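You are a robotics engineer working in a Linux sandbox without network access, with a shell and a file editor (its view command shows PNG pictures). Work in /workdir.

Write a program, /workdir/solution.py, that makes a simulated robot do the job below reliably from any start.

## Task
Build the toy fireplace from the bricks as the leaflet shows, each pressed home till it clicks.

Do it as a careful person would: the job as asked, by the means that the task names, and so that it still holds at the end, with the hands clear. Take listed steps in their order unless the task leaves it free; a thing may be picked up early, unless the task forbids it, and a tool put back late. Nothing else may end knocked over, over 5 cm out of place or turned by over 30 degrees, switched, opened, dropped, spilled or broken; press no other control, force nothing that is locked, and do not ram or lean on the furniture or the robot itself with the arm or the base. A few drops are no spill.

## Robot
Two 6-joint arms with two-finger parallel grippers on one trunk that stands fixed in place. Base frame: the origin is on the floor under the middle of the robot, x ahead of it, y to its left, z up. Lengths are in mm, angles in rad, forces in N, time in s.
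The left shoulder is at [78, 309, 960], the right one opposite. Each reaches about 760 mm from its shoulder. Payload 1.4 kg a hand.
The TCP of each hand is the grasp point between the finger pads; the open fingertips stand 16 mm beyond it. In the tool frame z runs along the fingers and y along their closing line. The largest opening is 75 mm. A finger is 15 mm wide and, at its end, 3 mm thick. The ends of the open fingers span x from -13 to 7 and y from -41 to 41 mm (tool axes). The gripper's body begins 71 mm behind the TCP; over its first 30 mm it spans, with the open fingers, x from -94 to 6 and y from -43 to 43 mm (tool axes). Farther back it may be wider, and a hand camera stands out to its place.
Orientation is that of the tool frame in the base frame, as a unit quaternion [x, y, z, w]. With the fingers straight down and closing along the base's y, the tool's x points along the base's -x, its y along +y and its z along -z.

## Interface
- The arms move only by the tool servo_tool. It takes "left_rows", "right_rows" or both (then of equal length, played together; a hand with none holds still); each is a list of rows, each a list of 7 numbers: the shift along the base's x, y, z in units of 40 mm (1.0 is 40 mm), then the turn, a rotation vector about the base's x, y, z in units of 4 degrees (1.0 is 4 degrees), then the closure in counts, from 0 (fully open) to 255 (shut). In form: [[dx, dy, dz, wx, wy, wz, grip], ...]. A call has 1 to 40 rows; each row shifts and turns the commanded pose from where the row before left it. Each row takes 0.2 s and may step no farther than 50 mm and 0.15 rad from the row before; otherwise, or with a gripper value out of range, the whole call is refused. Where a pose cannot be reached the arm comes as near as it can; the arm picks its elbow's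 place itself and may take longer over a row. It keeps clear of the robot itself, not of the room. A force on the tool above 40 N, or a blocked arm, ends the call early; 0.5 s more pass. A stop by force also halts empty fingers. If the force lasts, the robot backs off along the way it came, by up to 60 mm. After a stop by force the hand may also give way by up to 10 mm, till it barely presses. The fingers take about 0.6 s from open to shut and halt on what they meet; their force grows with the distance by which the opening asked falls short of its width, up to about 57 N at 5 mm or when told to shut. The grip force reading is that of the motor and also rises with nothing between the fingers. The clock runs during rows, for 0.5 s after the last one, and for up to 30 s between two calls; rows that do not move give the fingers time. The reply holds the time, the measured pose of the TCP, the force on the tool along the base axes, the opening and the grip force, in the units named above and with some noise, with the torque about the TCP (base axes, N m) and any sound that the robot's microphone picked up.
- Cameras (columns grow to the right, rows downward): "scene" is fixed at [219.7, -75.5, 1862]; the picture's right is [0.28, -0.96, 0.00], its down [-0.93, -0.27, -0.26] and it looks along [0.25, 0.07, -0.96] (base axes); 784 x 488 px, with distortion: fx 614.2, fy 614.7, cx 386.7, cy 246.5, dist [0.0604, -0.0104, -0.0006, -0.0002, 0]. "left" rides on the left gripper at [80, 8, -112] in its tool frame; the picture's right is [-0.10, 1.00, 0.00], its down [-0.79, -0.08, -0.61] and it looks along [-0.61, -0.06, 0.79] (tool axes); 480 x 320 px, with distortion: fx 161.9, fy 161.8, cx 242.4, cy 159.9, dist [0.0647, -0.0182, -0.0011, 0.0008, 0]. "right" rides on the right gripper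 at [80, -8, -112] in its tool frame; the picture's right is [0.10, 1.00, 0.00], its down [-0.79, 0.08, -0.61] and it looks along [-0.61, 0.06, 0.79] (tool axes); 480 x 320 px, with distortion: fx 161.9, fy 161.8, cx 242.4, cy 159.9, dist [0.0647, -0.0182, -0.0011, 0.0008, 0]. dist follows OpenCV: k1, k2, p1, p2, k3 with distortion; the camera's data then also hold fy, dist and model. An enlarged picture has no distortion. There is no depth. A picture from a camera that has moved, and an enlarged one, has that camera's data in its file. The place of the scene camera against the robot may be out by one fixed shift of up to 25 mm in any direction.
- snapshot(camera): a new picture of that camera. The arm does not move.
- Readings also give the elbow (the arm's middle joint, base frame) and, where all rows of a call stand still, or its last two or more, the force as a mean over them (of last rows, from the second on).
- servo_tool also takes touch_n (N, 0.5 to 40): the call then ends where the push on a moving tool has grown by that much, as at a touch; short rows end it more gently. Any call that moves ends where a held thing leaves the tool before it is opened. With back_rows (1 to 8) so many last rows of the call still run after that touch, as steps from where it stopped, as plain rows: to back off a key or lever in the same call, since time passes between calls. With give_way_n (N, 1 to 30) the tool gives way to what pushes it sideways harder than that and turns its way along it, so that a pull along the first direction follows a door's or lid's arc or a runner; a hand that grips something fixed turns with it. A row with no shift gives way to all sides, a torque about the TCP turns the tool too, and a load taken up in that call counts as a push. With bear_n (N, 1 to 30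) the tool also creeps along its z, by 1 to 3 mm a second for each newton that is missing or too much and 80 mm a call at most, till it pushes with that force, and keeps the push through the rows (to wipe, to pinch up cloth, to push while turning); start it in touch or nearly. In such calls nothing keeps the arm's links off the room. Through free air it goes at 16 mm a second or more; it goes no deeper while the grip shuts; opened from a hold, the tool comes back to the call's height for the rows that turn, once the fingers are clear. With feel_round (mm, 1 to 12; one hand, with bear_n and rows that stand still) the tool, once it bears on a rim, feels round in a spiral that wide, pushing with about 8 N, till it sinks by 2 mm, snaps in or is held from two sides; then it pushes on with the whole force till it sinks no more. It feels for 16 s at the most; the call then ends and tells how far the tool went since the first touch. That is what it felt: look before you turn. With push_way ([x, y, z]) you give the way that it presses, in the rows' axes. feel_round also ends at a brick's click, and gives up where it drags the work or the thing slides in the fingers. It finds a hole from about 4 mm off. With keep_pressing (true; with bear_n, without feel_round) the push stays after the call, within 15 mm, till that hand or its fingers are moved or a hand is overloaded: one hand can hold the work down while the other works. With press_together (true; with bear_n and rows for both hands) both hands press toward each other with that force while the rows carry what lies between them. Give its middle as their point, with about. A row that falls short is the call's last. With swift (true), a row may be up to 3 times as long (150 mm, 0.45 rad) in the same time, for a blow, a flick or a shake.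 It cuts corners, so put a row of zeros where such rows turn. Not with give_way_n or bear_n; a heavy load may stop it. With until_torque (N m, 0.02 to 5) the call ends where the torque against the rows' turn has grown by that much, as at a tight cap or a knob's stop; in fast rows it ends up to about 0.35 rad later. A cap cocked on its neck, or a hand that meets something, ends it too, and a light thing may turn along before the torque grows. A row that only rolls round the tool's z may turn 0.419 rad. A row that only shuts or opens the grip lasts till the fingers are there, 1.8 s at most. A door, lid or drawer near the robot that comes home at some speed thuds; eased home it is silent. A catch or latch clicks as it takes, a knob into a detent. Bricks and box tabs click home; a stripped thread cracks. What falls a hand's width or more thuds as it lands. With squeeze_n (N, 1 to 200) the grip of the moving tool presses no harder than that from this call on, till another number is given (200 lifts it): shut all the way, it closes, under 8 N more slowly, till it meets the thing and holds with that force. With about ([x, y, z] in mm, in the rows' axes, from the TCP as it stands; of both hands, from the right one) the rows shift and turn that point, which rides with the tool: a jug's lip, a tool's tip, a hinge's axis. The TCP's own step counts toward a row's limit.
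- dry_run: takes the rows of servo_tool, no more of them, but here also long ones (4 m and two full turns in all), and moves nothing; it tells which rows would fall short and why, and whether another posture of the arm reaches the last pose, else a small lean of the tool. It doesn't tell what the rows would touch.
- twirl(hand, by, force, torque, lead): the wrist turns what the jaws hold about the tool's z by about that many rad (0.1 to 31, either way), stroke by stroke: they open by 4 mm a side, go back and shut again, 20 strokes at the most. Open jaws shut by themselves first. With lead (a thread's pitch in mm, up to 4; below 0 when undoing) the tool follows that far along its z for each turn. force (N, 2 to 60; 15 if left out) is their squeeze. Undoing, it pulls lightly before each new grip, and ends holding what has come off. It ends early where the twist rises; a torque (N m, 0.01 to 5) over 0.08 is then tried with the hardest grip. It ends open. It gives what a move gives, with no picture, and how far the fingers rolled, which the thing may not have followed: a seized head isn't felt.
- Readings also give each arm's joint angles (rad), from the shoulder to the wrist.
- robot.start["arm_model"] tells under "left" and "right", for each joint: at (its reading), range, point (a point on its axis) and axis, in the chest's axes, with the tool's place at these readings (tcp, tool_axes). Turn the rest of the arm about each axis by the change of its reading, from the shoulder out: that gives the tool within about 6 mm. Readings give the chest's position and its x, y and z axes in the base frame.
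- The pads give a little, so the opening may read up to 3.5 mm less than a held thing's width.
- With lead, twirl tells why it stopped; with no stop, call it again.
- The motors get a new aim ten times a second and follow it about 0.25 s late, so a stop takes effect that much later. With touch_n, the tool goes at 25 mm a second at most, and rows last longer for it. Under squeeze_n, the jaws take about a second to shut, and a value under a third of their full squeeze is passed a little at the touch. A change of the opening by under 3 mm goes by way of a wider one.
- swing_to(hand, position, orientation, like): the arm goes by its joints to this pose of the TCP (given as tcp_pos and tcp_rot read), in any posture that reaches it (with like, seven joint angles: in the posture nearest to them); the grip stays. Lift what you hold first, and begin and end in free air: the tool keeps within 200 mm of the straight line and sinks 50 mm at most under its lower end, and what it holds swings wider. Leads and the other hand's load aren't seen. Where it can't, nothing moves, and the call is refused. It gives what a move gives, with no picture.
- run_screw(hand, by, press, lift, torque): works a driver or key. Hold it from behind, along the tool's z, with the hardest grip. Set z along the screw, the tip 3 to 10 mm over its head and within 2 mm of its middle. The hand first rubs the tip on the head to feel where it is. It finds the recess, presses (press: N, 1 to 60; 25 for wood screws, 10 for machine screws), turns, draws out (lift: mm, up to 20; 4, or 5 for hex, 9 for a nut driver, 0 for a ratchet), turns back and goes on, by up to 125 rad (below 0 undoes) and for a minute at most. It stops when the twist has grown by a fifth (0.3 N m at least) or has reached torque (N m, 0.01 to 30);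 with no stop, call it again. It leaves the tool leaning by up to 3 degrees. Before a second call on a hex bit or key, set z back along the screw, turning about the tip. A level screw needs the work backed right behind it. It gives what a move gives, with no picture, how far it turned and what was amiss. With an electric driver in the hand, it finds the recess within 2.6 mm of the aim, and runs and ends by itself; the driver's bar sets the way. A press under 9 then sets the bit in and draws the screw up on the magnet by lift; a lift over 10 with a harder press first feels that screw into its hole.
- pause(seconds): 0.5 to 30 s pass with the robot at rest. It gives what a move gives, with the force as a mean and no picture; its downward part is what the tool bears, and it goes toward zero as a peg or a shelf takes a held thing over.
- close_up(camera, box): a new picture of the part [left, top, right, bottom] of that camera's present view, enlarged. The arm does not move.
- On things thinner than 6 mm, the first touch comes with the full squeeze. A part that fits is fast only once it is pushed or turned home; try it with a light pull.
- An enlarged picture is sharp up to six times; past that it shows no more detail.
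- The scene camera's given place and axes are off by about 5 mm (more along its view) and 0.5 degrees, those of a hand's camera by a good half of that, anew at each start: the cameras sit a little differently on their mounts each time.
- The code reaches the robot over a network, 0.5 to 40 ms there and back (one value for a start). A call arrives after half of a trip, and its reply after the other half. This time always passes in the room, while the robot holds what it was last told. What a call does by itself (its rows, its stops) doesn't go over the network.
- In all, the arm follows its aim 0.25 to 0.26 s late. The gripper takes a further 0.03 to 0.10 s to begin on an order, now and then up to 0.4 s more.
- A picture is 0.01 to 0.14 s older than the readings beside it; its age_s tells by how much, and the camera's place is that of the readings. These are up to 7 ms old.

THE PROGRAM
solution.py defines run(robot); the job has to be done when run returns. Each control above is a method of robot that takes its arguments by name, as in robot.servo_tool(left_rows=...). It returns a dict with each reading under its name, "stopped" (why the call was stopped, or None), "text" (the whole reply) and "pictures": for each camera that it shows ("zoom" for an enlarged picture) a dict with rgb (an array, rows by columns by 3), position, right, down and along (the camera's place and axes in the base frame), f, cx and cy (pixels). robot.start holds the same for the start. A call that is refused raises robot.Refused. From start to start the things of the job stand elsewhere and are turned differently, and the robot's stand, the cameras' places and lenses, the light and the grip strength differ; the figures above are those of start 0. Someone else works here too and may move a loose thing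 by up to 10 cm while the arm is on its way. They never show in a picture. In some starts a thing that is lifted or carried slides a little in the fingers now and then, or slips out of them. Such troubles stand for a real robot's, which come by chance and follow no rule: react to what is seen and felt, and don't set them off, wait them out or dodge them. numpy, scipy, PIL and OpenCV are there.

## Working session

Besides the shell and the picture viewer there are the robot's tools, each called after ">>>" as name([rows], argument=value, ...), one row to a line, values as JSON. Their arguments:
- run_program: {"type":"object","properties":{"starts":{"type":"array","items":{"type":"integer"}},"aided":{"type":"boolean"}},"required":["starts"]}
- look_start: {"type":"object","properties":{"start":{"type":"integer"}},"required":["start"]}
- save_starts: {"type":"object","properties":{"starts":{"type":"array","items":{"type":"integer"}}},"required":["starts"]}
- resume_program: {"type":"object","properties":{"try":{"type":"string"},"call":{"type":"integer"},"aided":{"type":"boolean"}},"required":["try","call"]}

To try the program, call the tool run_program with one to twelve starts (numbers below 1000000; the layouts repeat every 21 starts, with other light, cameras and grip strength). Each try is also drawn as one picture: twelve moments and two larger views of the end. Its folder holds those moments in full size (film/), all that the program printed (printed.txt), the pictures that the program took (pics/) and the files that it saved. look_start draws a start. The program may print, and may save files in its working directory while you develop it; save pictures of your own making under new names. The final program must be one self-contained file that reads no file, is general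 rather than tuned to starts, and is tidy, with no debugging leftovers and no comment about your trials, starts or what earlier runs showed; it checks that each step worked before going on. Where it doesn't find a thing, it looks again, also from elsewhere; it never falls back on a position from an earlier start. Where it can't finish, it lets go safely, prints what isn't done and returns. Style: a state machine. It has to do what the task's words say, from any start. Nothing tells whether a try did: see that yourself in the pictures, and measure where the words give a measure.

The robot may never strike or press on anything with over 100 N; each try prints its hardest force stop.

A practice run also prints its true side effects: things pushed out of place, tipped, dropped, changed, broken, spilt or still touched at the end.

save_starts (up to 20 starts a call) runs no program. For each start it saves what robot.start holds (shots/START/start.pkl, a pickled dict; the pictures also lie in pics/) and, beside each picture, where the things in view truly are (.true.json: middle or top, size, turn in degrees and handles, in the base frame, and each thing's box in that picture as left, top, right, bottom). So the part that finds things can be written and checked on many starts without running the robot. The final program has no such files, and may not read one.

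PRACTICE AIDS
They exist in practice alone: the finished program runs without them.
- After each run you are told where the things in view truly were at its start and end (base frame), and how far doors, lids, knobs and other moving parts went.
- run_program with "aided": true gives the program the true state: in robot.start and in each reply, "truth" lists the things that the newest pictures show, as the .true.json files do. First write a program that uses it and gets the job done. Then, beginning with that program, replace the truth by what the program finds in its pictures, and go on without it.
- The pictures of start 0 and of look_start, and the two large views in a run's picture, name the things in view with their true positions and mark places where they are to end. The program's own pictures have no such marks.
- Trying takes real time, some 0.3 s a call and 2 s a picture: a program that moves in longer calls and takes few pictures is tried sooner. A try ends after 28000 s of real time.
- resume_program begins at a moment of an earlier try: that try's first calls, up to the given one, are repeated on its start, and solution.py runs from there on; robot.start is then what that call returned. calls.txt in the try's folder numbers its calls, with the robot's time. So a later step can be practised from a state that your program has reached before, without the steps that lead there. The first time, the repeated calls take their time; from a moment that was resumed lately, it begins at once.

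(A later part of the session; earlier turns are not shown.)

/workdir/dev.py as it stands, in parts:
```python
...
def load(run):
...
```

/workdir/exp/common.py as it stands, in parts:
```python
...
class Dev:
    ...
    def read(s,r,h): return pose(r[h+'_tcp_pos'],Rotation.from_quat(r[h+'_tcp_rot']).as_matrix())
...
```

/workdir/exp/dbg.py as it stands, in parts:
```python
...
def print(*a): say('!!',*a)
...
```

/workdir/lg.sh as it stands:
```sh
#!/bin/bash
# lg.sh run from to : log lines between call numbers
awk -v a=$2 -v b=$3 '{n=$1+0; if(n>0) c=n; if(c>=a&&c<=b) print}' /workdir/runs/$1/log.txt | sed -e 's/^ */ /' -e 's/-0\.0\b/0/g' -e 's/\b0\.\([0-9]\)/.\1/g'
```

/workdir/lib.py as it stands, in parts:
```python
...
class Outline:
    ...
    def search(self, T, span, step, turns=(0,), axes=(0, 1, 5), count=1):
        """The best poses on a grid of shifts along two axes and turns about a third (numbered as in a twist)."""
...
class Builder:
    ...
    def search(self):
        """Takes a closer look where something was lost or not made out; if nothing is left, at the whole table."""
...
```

```bash
cd /workdir && ./lg.sh 016_start13 150 171 | cut -c1-170; ./lg.sh 016_start9 228 238 | cut -c1-170; ./lg.sh 016_start12 186 300 | grep -v 'sight\|CHOOSE$' | sed 's/ H .*//' | cut -c1-120 | head -90; cat mont.py
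```

```text
 150 sight [.77] [.5 .4 1.5 -.1 -.3 -.4] z -.1
 152 sight [.77] [.6 -.1 -.5 -.1 -.3 -.1] z .1
 154 PICK -> CARRY
 156 hand [.92] [-1.0 .1 2.0 .2 -.8 -.2] w 30.4
 157 model [.89] [490.0 -10.4 738.9] 124.6
 160 gauge [.86 .92] [.25 -4.05 11.49] [-.4 -.1 -.1] F 2 [490.0 -10.8 738.7] 124.6 H [-1.0 .1 2.0 .1 -.8 -.2]
 160 CARRY -> SEAT
 162 gauge [.85 .00 .00] False [.2 -.1 .2] F 1 [490.0 -10.8 738.7] 124.6 H [-1.0 .1 2.0 .1 -.8 -.2]
 162 SEAT -> None
 !! SEAT: the orange sloped brick is not seen at its place
 163 RECOVER -> CARRY
 165 hand [.92] [-1.0 .1 2.0 .2 -.9 -.2] w 30.3
 166 model [.88] [490.0 -10.4 739.0] 124.5
 168 gauge [.86 .91] [1.29 -3.06 10.98] [.0 -.1 0] F 1 [489.2 -11.3 739.1] 124.5 H [-1.0 .1 2.0 .1 -.8 -.2]
 168 CARRY -> SEAT
 170 gauge [.85 .00 .00] False [.1 -.2 -.2] F 0 [489.2 -11.3 739.1] 124.5 H [-1.0 .1 2.0 .1 -.8 -.2]
 170 SEAT -> None
 !! SEAT: the orange sloped brick is not seen at its place
 171 RECOVER -> CARRY
 229 PICK -> CARRY
 231 hand [.89] [-.5 .0 .9 -.1 -.4 -.2] w 30.4
 232 model [.86] [532.1 -194.6 740.4] 70.7
 235 gauge [.80 .91] [.16 -3.90 12.09] [-.4 .1 0] F 0 [531.7 -195.4 740.1] 70.6 H [-.4 .0 .8 -.1 -.4 -.2]
 235 CARRY -> SEAT
 237 gauge [.78 .00 .00] False [-.3 .2 .1] F 0 [531.7 -195.4 740.1] 70.6 H [-.4 .0 .8 -.1 -.4 -.2]
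 237 SEAT -> None
 !! SEAT: the orange sloped brick is not seen at its place
 238 RECOVER -> CARRY
 188 gauge [.89 .92] [.78 -2.48 10.48] [-.4 .2 .4] F 1 [548.8 -204.4 737.6] 88.7
 188 CARRY -> SEAT
 190 gauge [.88 .93] [.61 .23 6.30] [.1 .2 .1] F -0 [549.0 -205.3 737.5] 88.6
 192 gauge [.87 .99] [1.16 .26 4.89] [-.1 -.3 0] F 6 [548.4 -206.0 737.0] 88.6
 193 nudge [1.21 -.25 4.89] .30
 194 gauge [.87 .98] [1.04 .04 4.90] [-.4 -.5 -.3] F 5 [548.1 -205.2 736.7] 88.8
 195 push 2 []
 196 gauge [.87 .99] [.95 .11 4.79] [-.4 .0 .2] F 11 [547.7 -205.8 735.6] 88.7
 197 nudge [.99 -.32 4.79] .37
 198 gauge [.88 .99] [.95 .00 4.93] [-.2 -.3 -.3] F 8 [548.2 -205.5 736.4] 88.7
 199 push 2 []
 200 gauge [.88 .99] [.84 .04 4.87] [0 .0 .1] F 11 [548.2 -206.2 735.7] 88.6
 201 nudge [.88 -.44 4.87] .44
 202 gauge [.88 .93] [.60 -.14 5.02] [.5 -.5 -.1] F 9 [548.1 -206.4 736.1] 88.7
 203 push 2 []
 204 gauge [.87 .94] [.45 -.18 4.94] [.3 -.4 0] F 13 [548.0 -206.9 735.2] 88.6
 205 nudge [.50 -.72 4.94] .51
 206 gauge [.87 .94] [.34 -.25 4.92] [.1 -.6 -.4] F 8 [548.2 -206.5 736.2] 88.7
 207 push 2 []
 208 gauge [.87 .93] [.17 -.24 4.86] [.3 -.3 0] F 11 [547.9 -207.0 735.6] 88.6
 209 nudge [.21 -.72 4.86] .58
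 210 gauge [.87 .94] [.14 -.23 4.89] [.3 -.4 0] F 6 [548.0 -207.0 736.3] 88.6
 211 push 2 []
 212 gauge [.86 .00 .00] False [.1 -.3 .0] F 7 [548.0 -206.7 736.3] 88.6
 212 SEAT -> None
 !! SEAT: the orange sloped brick is not seen at its place
 214 RECOVER -> PRESS
 216 gauge [.89 .38 .87] [-.18 -.12 .14] [.2 -.2 0] F 1 [546.0 -204.4 737.9] 88.6
 218 gauge [.90 .49 .88] [-.14 -.11 .41] [.2 -.1 0] F 1 [545.6 -202.3 737.2] 88.8
 221 gauge [.90 .87 .90] [-.05 -.06 .57] [.4 -.1 .0] F 3 [545.1 -203.3 737.1] 88.8
 222 push 3 ['click']
 224 PRESS -> CHECK
 225 gauge [.91 .85 .86] [-.20 -.19 -.14] [-.8 .1 -.1] F -2 [545.6 -203.1 737.8] 88.7
 225 CHOOSE -> PICK
 ===== 3 beige 2x3 plate right spin 90 tilt 10 [.0 .0 4.2] [445 -259 174] GOAL
 237 PICK -> CARRY
 239 hand [.88] [0 -.1 1.1 .3 -.3 .2] w 46.7
 240 model [.87] [548.7 -202.5 738.1] 88.9
 243 gauge [.87 .93] [-.12 -2.64 10.79] [-.1 .0 .3] F 0 [548.5 -202.6 737.8] 88.9
 243 CARRY -> SEAT
 245 gauge [.87 .93] [-.32 .07 4.72] [.1 .1 .2] F -1 [548.7 -202.3 738.4] 88.9
 247 gauge [.86 .93] [.03 -.40 3.02] [.3 .2 .0] F 2 [547.8 -203.4 737.7] 88.8
 250 SEAT -> CHECK
 251 gauge [.89 .42 .94] [-.01 -.20 3.11] [.3 .2 0] F -1 [543.1 -204.3 738.3] 89.7
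 251 CHECK -> PRESS
 253 gauge [.90 .46 .96] [.00 -.16 3.23] [.4 .2 .0] F -1 [543.6 -203.5 738.5] 89.7
 255 gauge [.89 .95 .95] [-.02 -.12 3.32] [.3 .3 -.1] F 1 [543.4 -203.5 738.1] 89.7
 258 gauge [.88 .48 .93] [.01 -.08 3.25] [-1.1 .1 .0] F 3 [543.2 -204.4 737.7] 89.6
 259 push 3 []
 260 gauge [.86 .58 .61] [-.08 1.41 .99] [-.6 .1 -.2] F 8 [542.8 -203.9 737.4] 89.7
 261 rock 3 []
 262 gauge [.87 .60 .60] [.08 1.20 .72] [-.1 -.3 .4] F 7 [542.8 -204.9 736.8] 89.6
 264 PRESS -> CHECK
 265 gauge [.91 .38 .93] [-.01 -.19 1.73] [-6.4 -.1 .0] F 0 [543.4 -203.6 738.5] 89.7
 265 CHECK -> PRESS
 267 gauge [.91 .65 .93] [-.01 -.13 1.82] [-6.4 -.1 .0] F -1 [543.6 -203.6 738.5] 89.7
 269 gauge [.88 .49 .93] [-.01 -.10 1.82] [-6.5 -.1 0] F 2 [543.5 -204.8 738.0] 89.6
 272 gauge [.87 .62 .63] [-.08 1.48 .92] [-.2 .1 -.2] F 4 [543.2 -204.9 737.6] 89.6
 273 push 3 []
 274 gauge [.88 .61 .62] [-.06 1.24 .82] [-.4 0 -.1] F 4 [542.8 -203.7 737.6] 89.7
 275 rock 3 []
 276 gauge [.86 .63 .63] [-.06 1.33 .78] [0 0 -.1] F 7 [542.9 -203.8 737.0] 89.7
 278 PRESS -> CHECK
 279 gauge [.91 .58 .93] [-.01 -.20 1.67] [-6.3 -.1 0] F -1 [543.4 -203.6 738.6] 89.7
 279 CHECK -> PRESS
 281 gauge [.91 .64 .93] [.00 -.17 1.72] [-6.2 -.1 .0] F -1 [543.8 -203.7 738.3] 89.7
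 283 gauge [.88 .61 .82] [-.03 .24 1.69] [-5.1 0 -.1] F 2 [544.7 -204.8 738.6] 89.5
 286 gauge [.87 .33 .57] [-.10 1.30 .60] [.4 .1 -.3] F 1 [543.4 -205.0 737.9] 89.5
 287 push 3 []
 288 gauge [.87 .44 .58] [.03 1.12 .73] [-.5 -.3 .3] F 5 [543.0 -204.9 737.4] 89.6
 289 rock 3 []
 290 gauge [.88 .57 .59] [.08 .95 .70] [-.5 -.2 .5] F 6 [542.9 -205.8 737.1] 89.5
 292 PRESS -> CHECK
 293 gauge [.91 .59 .93] [-.01 -.18 1.68] [-6.2 0 -.1] F -1 [543.8 -205.3 738.6] 89.5
 293 CHOOSE -> MEND
 293 MEND -> PRESS
 295 gauge [.91 .35 .93] [-.02 -.18 1.68] [-6.2 .0 -.1] F -0 [543.4 -203.8 738.8] 89.7
 297 gauge [.88 .50 .93] [-.02 -.04 1.79] [-6.3 -.1 -.1] F 2 [543.4 -204.2 738.1] 89.7
 300 gauge [.87 .48 .60] [-.04 1.27 .83] [-.3 0 0] F 1 [543.4 -204.8 737.9] 89.6
import sys,cv2,numpy as np
cols=int(sys.argv[1]); w=int(sys.argv[2]); ims=[]
for f in sys.argv[3:]:
    im=cv2.resize(cv2.imread(f),(w,w*2//3),interpolation=cv2.INTER_AREA); cv2.putText(im,f.split('/')[-1][:-4],(3,14),0,.5,(0,255,255),1); ims.append(im)
while len(ims)%cols: ims.append(ims[0]*0)
cv2.imwrite('/workdir/tmp/a.png',np.vstack([np.hstack(ims[i:i+cols]) for i in range(0,len(ims),cols)]))
```

```bash
cd /workdir && ./py mont.py 3 500 runs/016_start13/0160_gauge.jpg runs/016_start13/0162_gauge.jpg runs/016_start12/0196_gauge.jpg runs/016_start12/0258_gauge.jpg runs/016_start12/0260_gauge.jpg runs/016_start12/0265_gauge.jpg
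```

```text
(no output)
```

View /workdir/tmp/a.png

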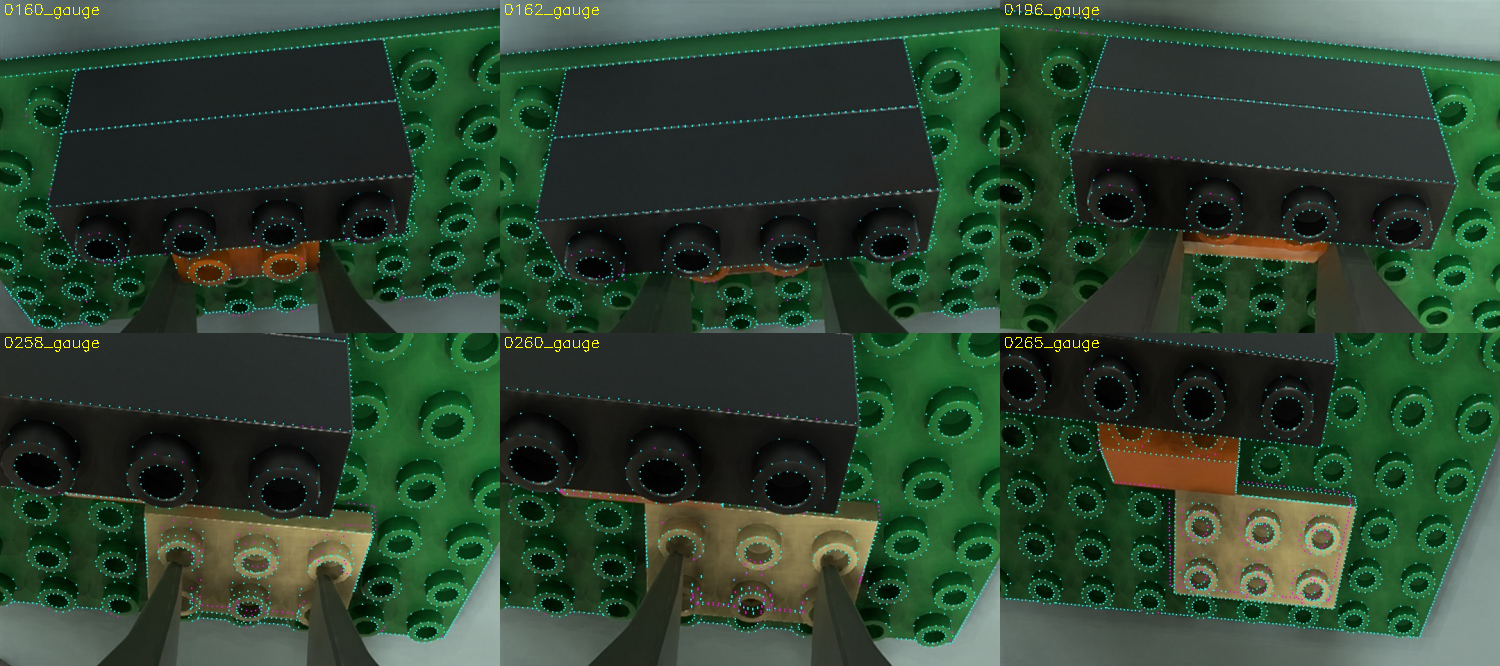

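```bash
cd /workdir && grep -v ' id .*(' runs/016_start0/log.txt | cut -c1-200 | head -30; grep 'beige' runs/016_start0/log.txt | grep id | cut -c1-150; echo; ./lg.sh 016_start9 156 180 | cut -c1-260; echo; grep -h -B3 'out of reach' runs/016_start16/log.txt | cut -c1-260; ./lg.sh 016_start16 380 396 | cut -c1-150;  ./lg.sh 016_start16 636 648 | cut -c1-150
```

```text
10 FIND_PLATE -> CALIBRATE
41 CALIBRATE -> SURVEY
  base [517.4 -183.4 739.0 0.0 0.0 10.9]
     45 id [510 -298]
     48 id [775 -55]
     82 id [516 -381]
     86 id [524 -327]
86 SURVEY -> CHOOSE
  loose 19 missing ['grey 2x2 brick'] doubts ['[775 -55]', '[591 -296]', '[643 -373]', '[515 -329]']
86 CHOOSE -> SEARCH
     93 id [516 -324]
     97 id [515 -327]
97 SEARCH -> SURVEY
  loose 19 missing ['grey 2x2 brick'] doubts []
     110 id [525 -326]
123 SURVEY -> CHOOSE
  loose 19 missing ['grey 2x2 brick'] doubts ['[518 -324]', '[423 -519]']
123 CHOOSE -> SEARCH
     131 id [522 -318]
131 SEARCH -> SURVEY
  loose 19 missing ['grey 2x2 brick'] doubts []
     144 id [525 -327]
157 SURVEY -> CHOOSE
  loose 19 missing ['grey 2x2 brick'] doubts ['[525 -327]', '[599 -288]', '[430 -518]']
157 CHOOSE -> SEARCH
     168 id [520 -308]
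168 SEARCH -> SURVEY
  loose 19 missing ['grey 2x2 brick'] doubts []
     49 id [676 -0] ('beige 2x3 plate', '[676.9 -2.1 734.8 171.5]')
     79 id [443 -559] ('beige 2x3 plate', '[440.5 -558.0 739.5 -91.3]')

 157 gauge [.94 .82] [.22 -.19 3.07] [.4 -.2 .0] F 2 [531.5 -191.8 738.8] 70.5 H [-.1 -.2 .7 -.6 -.1 0]
 158 push 1 ['click']
 161 SEAT -> CHECK
 162 gauge [.95 .87 .88] [.15 -.21 -.07] [-.2 .1 .1] F -2 [531.6 -192.7 740.1] 70.4
 162 CHECK -> CHOOSE
 162 CHOOSE -> RAKE
 ===== 1 black 1x4 brick right spin 0 tilt 0 [-1.1 -3.8 23.4] [606 -448 91] [562 -436 91]
 164 sight [.83] [-2.1 1.3 21.2 .3 -.2 -.1] z -.9
 166 sight [.82] [-.3 1.3 3.4 .1 -.2 -.1] z -.9
 169 sight [.85] [1.4 7.3 29.5 .3 .3 -.1] z .1
 169 RAKE -> CHOOSE
 169 CHOOSE -> PICK
 ===== 1 black 1x4 brick right spin 0 tilt 0 [.0 .0 7.5] [570 -435 92] GOAL
 172 sight [.87] [4.3 10.7 28.7 .2 .4 0] z 4.8
 172 sight  [4.3 10.7 28.7 .2 .4 0] z 4.8
 play 173 right ['stopped in row 6 (right hand): the force on the tool passed its limit at 40 N (the readings are from after the stop); the commanded pose is now the measured one']
 173 PICK -> None
 !! PICK: stopped in row 6 (right hand): the force on the tool passed its limit at 40 N (the readings are from after the stop); the commanded pose is now the measured one
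 175 RECOVER -> CHOOSE
 175 CHOOSE -> PICK
 ===== 1 black 1x4 brick right spin 0 tilt -10 [.0 .0 8.7] [581 -440 91] GOAL
 177 sight [.85] [-4.5 -4.6 39.1 .4 -.1 -2.3] z -.9
 180 sight [.80] [-1.4 -2.0 15.3 .5 -.1 -.9] z 0
 180 sight  [-1.4 -2.0 15.3 .5 -.1 -.9] z 0

826 CHOOSE -> PICK
===== 16 yellow round brick right spin 0 tilt -20 [-1.5 0.0 9.9] [547 -9 150] GOAL
    828 sight [0.81] [0.6 -1.1 32.1 0.0 -0.5 -16.3] z -3.4
    play 829 right ['right hand out of reach, approached as far as the arm can: row 3 (row 3: joint 6 at its end (1 is at the shoulder); short by 6.0 mm and 0.122 rad)']
--
    884 sight [0.74] [-0.5 0.0 20.1 0.0 -0.1 -10.3] z -3.1
    886 sight [0.75] [1.7 -0.6 16.7 0.3 -0.2 -7.0] z -2.6
    888 sight [0.76] [0.7 -0.2 17.6 0.2 -0.1 -7.0] z -2.1
    play 889 left ['left hand out of reach, approached as far as the arm can: row 4 (row 4: joint 6 at its end (1 is at the shoulder); short by 4.0 mm and 0.035 rad)']
--
    895 sight [0.75] [2.2 0.6 20.2 -0.6 -0.2 5.5] z -2.5
    897 sight [0.77] [3.6 1.1 20.4 -0.7 0.1 0.6] z -3.0
    899 sight [0.75] [2.3 1.5 19.3 -0.3 -0.1 6.1] z -2.6
    play 900 left ['left hand out of reach, approached as far as the arm can: row 3 (row 3: joint 6 at its end (1 is at the shoulder); short by 5.0 mm and 0.035 rad)']
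 380 push 6 ['click']
 383 SEAT -> CHECK
 384 gauge [.84 .93 .93] [-.08 -.29 -.45] [-.4 .2 .1] F -2 [517.5 -140.1 741.4] 105.3
 384 CHECK -> CHOOSE
 384 CHOOSE -> PICK
 ===== 6 red 2x2 brick left spin 0 tilt 30 [.0 .0 11.0] [632 280 -20] [440 0 0]
 387 sight [.85] [-.6 1.0 30.2 -.3 .4 -.1] z -2.0
 389 sight [.84] [-.1 .7 16.6 .0 .1 -.1] z -1.8
 391 sight [.84] [1.1 .3 1.1 .1 0 -.2] z -1.9
 393 sight [.83] [1.0 .2 .3 .0 0 -.2] z -1.6
 395 sight [.84] [-1.4 -.6 -3.2 0 .2 -.3] z -.9
 395 PICK -> None
 !! PICK: the fingers do not get down beside the red 2x2 brick
 636 PICK -> CARRY
 638 hand [.81] [.1 .3 -.4 -.2 -.5 .2] w 30.4
 639 model [.88] [516.5 -141.3 742.2] 105.5
 641 gauge [.89 .82] [2.40 -.42 14.29] [-.4 -.1 -.1] F 2 [516.4 -141.0 741.7] 105.6 H [.1 .2 -.4 -.2 -.5 .2]
 641 CARRY -> None
 !! CARRY: something is under the white 1x2 brick
 642 RECOVER -> CARRY
 644 hand [.84] [.0 .4 -.6 -.3 -.4 .2] w 30.4
 645 model [.88] [516.3 -140.4 742.0] 105.7
 647 gauge [.89 .81] [3.38 -.47 12.23] [-.3 -.4 -.1] F 1 [516.5 -140.5 741.7] 105.6 H [.1 .2 -.4 -.3 -.4 .2]
 647 CARRY -> SEAT
```

```bash
cd /workdir && grep 'grey' runs/016_start0/log.txt | grep ' id' | cut -c1-200; cat > tmp/a2.py <<'EOF'
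from dev import *
st,L=load('016_start9')
for n in range(166,177):
    name,k,r=L[n-1]
    if name=='servo_tool':
        rows=np.array(k['right_rows']); print(n,len(rows),rows[:,:3].sum(0)*40,rows[:,3:6].sum(0)*4,rows[-1,6],'|',r['right_tcp_pos'],r['right_contact_force'],r['right_moment'],r['right_joint angles'])
EOF
./py tmp/a2.py; ls runs/016_start9/ | grep '^01[678]'; ./py mont.py 3 500 runs/016_start9/0166_sight.jpg runs/016_start9/0169_sight.jpg runs/016_start9/0172_sight.jpg runs/016_start9/0177_sight.jpg runs/016_start9/film/$(ls runs/016_start9/film | sed -n 8p) runs/016_start9/pics/000_scene.png
```

```text
     66 id [434 -278] ('grey sloped brick', '[491.3 -312.0 736.4 -19.7]') ('grey sloped brick', '[431.4 -278.8 736.8 -102.9]')
     81 id [488 -425] ('grey sloped brick', '[485.7 -427.4 737.8 -125.3]') ('black 1x4 brick', '[510.1 -380.5 736.9 0.6]')
167 15 [-50.23  14.39 -12.05] [1.07 1.99 0.2 ] 255.0 | [588.7, -425.9, 791.6] [5.3, -1.5, 3.7] [0.04, -0.03, 0.04] [-0.129, 0.866, 0.0, 1.468, 0.347, 1.651, -1.466]
168 6 [ 7.28 -3.49 39.23] [-1.12 -1.94 -0.07] 255.0 | [583.7, -425.4, 820.1] [-0.7, 1.0, -1.8] [-0.01, -0.05, 0.03] [-0.127, 0.81, 0.0, 1.435, 0.461, 1.656, -1.459]
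170 8 [  9.32  -3.04 -18.38] [ 0.38 21.05 15.89] 140.76000000000002 | [592.3, -428.0, 803.8] [-9.2, 1.3, 0.0] [-0.02, -0.01, -0.02] [-0.14, 1.187, 0.0, 0.7, 1.166, 1.625, -1.744]
173 6 [10.38 -4.19 -7.83] [ 0.16 -0.11 -0.1 ] 140.76000000000002 | [607.3, -431.5, 791.2] [-2.3, 0.0, -1.3] [0.02, -0.06, 0.02] [-0.138, 1.302, 0.0, 0.527, 1.204, 1.641, -1.751]
174 3 [0. 0. 0.] [0. 0. 0.] 171.35999999999999 | [608.5, -431.5, 794.1] [-7.9, 1.0, 0.6] [0.01, -0.03, -0.01] [-0.14, 1.293, 0.0, 0.532, 1.201, 1.637, -1.751]
175 6 [-4.88  1.27 34.83] [ 0.09 -0.4   0.02] 171.35999999999999 | [606.4, -429.8, 829.1] [-8.1, 1.9, -0.4] [0.04, -0.09, 0.0] [-0.136, 1.22, 0.0, 0.543, 1.246, 1.639, -1.749]
176 5 [ -3.81   2.14 -19.27] [-8.28  1.33 -1.44] 140.76000000000002 | [601.5, -428.7, 810.8] [2.5, -1.4, 1.9] [0.05, -0.01, -0.02] [-0.091, 1.227, 0.0, 0.637, 1.166, 1.791, -1.695]
0162_gauge.jpg
0164_sight.jpg
0166_sight.jpg
0169_sight.jpg
0172_sight.jpg
0177_sight.jpg
0180_sight.jpg
0182_sight.jpg
0184_sight.jpg
0186_sight.jpg
0188_sight.jpg
```

View /workdir/tmp/a.png

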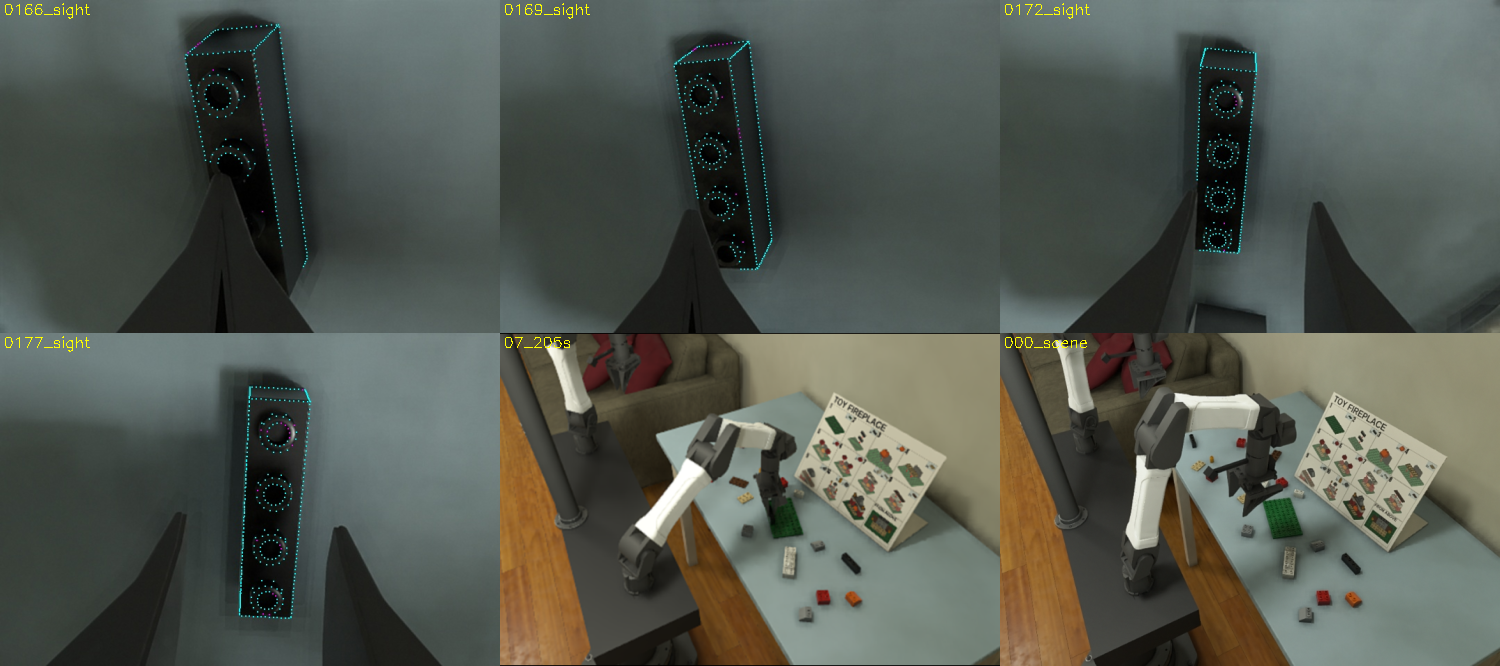

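```bash
cd /workdir
cat > ns.py <<'EOF'
import sys,glob,re,numpy as np
np.set_printoptions(precision=2,suppress=True,linewidth=150)
N=[];P=[]
for pre in sys.argv[1:]:
  for d in sorted(glob.glob('/workdir/runs/%s*'%pre)):
    L=open(d+'/log.txt').read().split('\n'); g=None; last=None; pushed=False
    for i,l in enumerate(L):
        if l.startswith('====='): name=' '.join(l.split()[2:4]); pushed=False
        if ' gauge ' in l:
            m=re.findall(r'\[([^\]]*)\]',l)
            if 'False' in l: g=None; last=None; continue
            new=np.array(m[1].split(),float) if len(m[1].split())==3 and len(m)>3 else None
            if new is None: continue
            F=float(re.search(r' F (\S+)',l).group(1))
            if last and g is not None: N.append((name,g,new,last[0],last[1],F))
            g=new; last=None
        if ' nudge ' in l: last=(float(l.split()[-1]),pushed)
        if re.search(r'\d push ',l):
            pushed=True
            ok='click' in l
            if not ok:
                for k in L[i+1:i+3]:
                    if ' gauge ' in k and 'False' not in k:
                        m=re.findall(r'\[([^\]]*)\]',k); ok=float(m[1].split()[2])<2; break
            if g is not None: P.append((name,g,ok))
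print('pushes',len(P))
r=np.array([np.hypot(*p[1][:2]) for p in P]); z=np.array([p[1][2] for p in P]); ok=np.array([p[2] for p in P])
for z0,z1 in((0,3.2),(3.2,3.5),(3.5,3.9),(3.9,9)):
    print(z0,z1,[(a,'%d/%d'%(ok[m].sum(),m.sum())) for a,b in((0,.2),(.2,.35),(.35,.5),(.5,.7),(.7,2)) for m in [(r>=a)&(r<b)&(z>=z0)&(z<z1)]])
for pushed in (False,True):
    print('after push' if pushed else 'fresh')
    for s in sorted(set(n[3] for n in N)):
        q=[n for n in N if n[3]==s and n[4]==pushed and np.hypot(*n[1][:2])>.4 and n[2][2]>2]
        if q:
            mv=np.array([-(n[2]-n[1])[:2]@n[1][:2]/np.hypot(*n[1][:2]) for n in q]); 
            print('  ',s,len(q),'before',np.median([np.hypot(*n[1][:2]) for n in q]).round(2),'moved',np.percentile(mv,[10,25,50,75,90]),'after',np.percentile([np.hypot(*n[2][:2]) for n in q],[25,50,75,90]),'F',np.median([n[5] for n in q]))
EOF
./py ns.py 014 015 016
```

```text
pushes 155
0 3.2 [(0, '31/32'), (0.2, '26/27'), (0.35, '13/14'), (0.5, '4/5'), (0.7, '10/10')]
3.2 3.5 [(0, '15/16'), (0.2, '3/4'), (0.35, '2/6'), (0.5, '0/1'), (0.7, '0/0')]
3.5 3.9 [(0, '3/3'), (0.2, '2/2'), (0.35, '0/0'), (0.5, '0/1'), (0.7, '1/4')]
3.9 9 [(0, '0/0'), (0.2, '0/1'), (0.35, '0/1'), (0.5, '1/3'), (0.7, '3/21')]
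fresh
   0.3 65 before 1.32 moved [0.1  0.2  0.56 1.19 1.67] after [0.27 0.65 1.17 1.57] F 5.0
   0.37 17 before 1.48 moved [0.1  0.24 0.56 1.32 1.56] after [0.32 1.05 1.14 1.55] F 5.0
   0.44 6 before 1.38 moved [0.05 0.29 1.16 1.5  1.66] after [0.21 0.25 0.85 1.17] F 4.0
   0.51 2 before 1.17 moved [0.51 0.59 0.72 0.85 0.93] after [0.3  0.49 0.67 0.78] F 5.5
after push
   0.3 2 before 1.75 moved [0.57 0.6  0.64 0.69 0.71] after [0.81 1.11 1.41 1.59] F 5.5
   0.37 12 before 1.04 moved [0.05 0.12 0.28 1.02 1.12] after [0.25 0.41 0.95 1.  ] F 7.0
   0.44 8 before 1.06 moved [0.17 0.35 0.65 0.94 1.15] after [0.23 0.46 0.63 0.85] F 6.0
   0.51 3 before 0.69 moved [0.11 0.17 0.26 0.52 0.69] after [0.28 0.42 0.73 0.91] F 6.0
   0.58 2 before 1.02 moved [0.25 0.25 0.25 0.26 0.26] after [0.72 0.77 0.82 0.85] F 7.5
```

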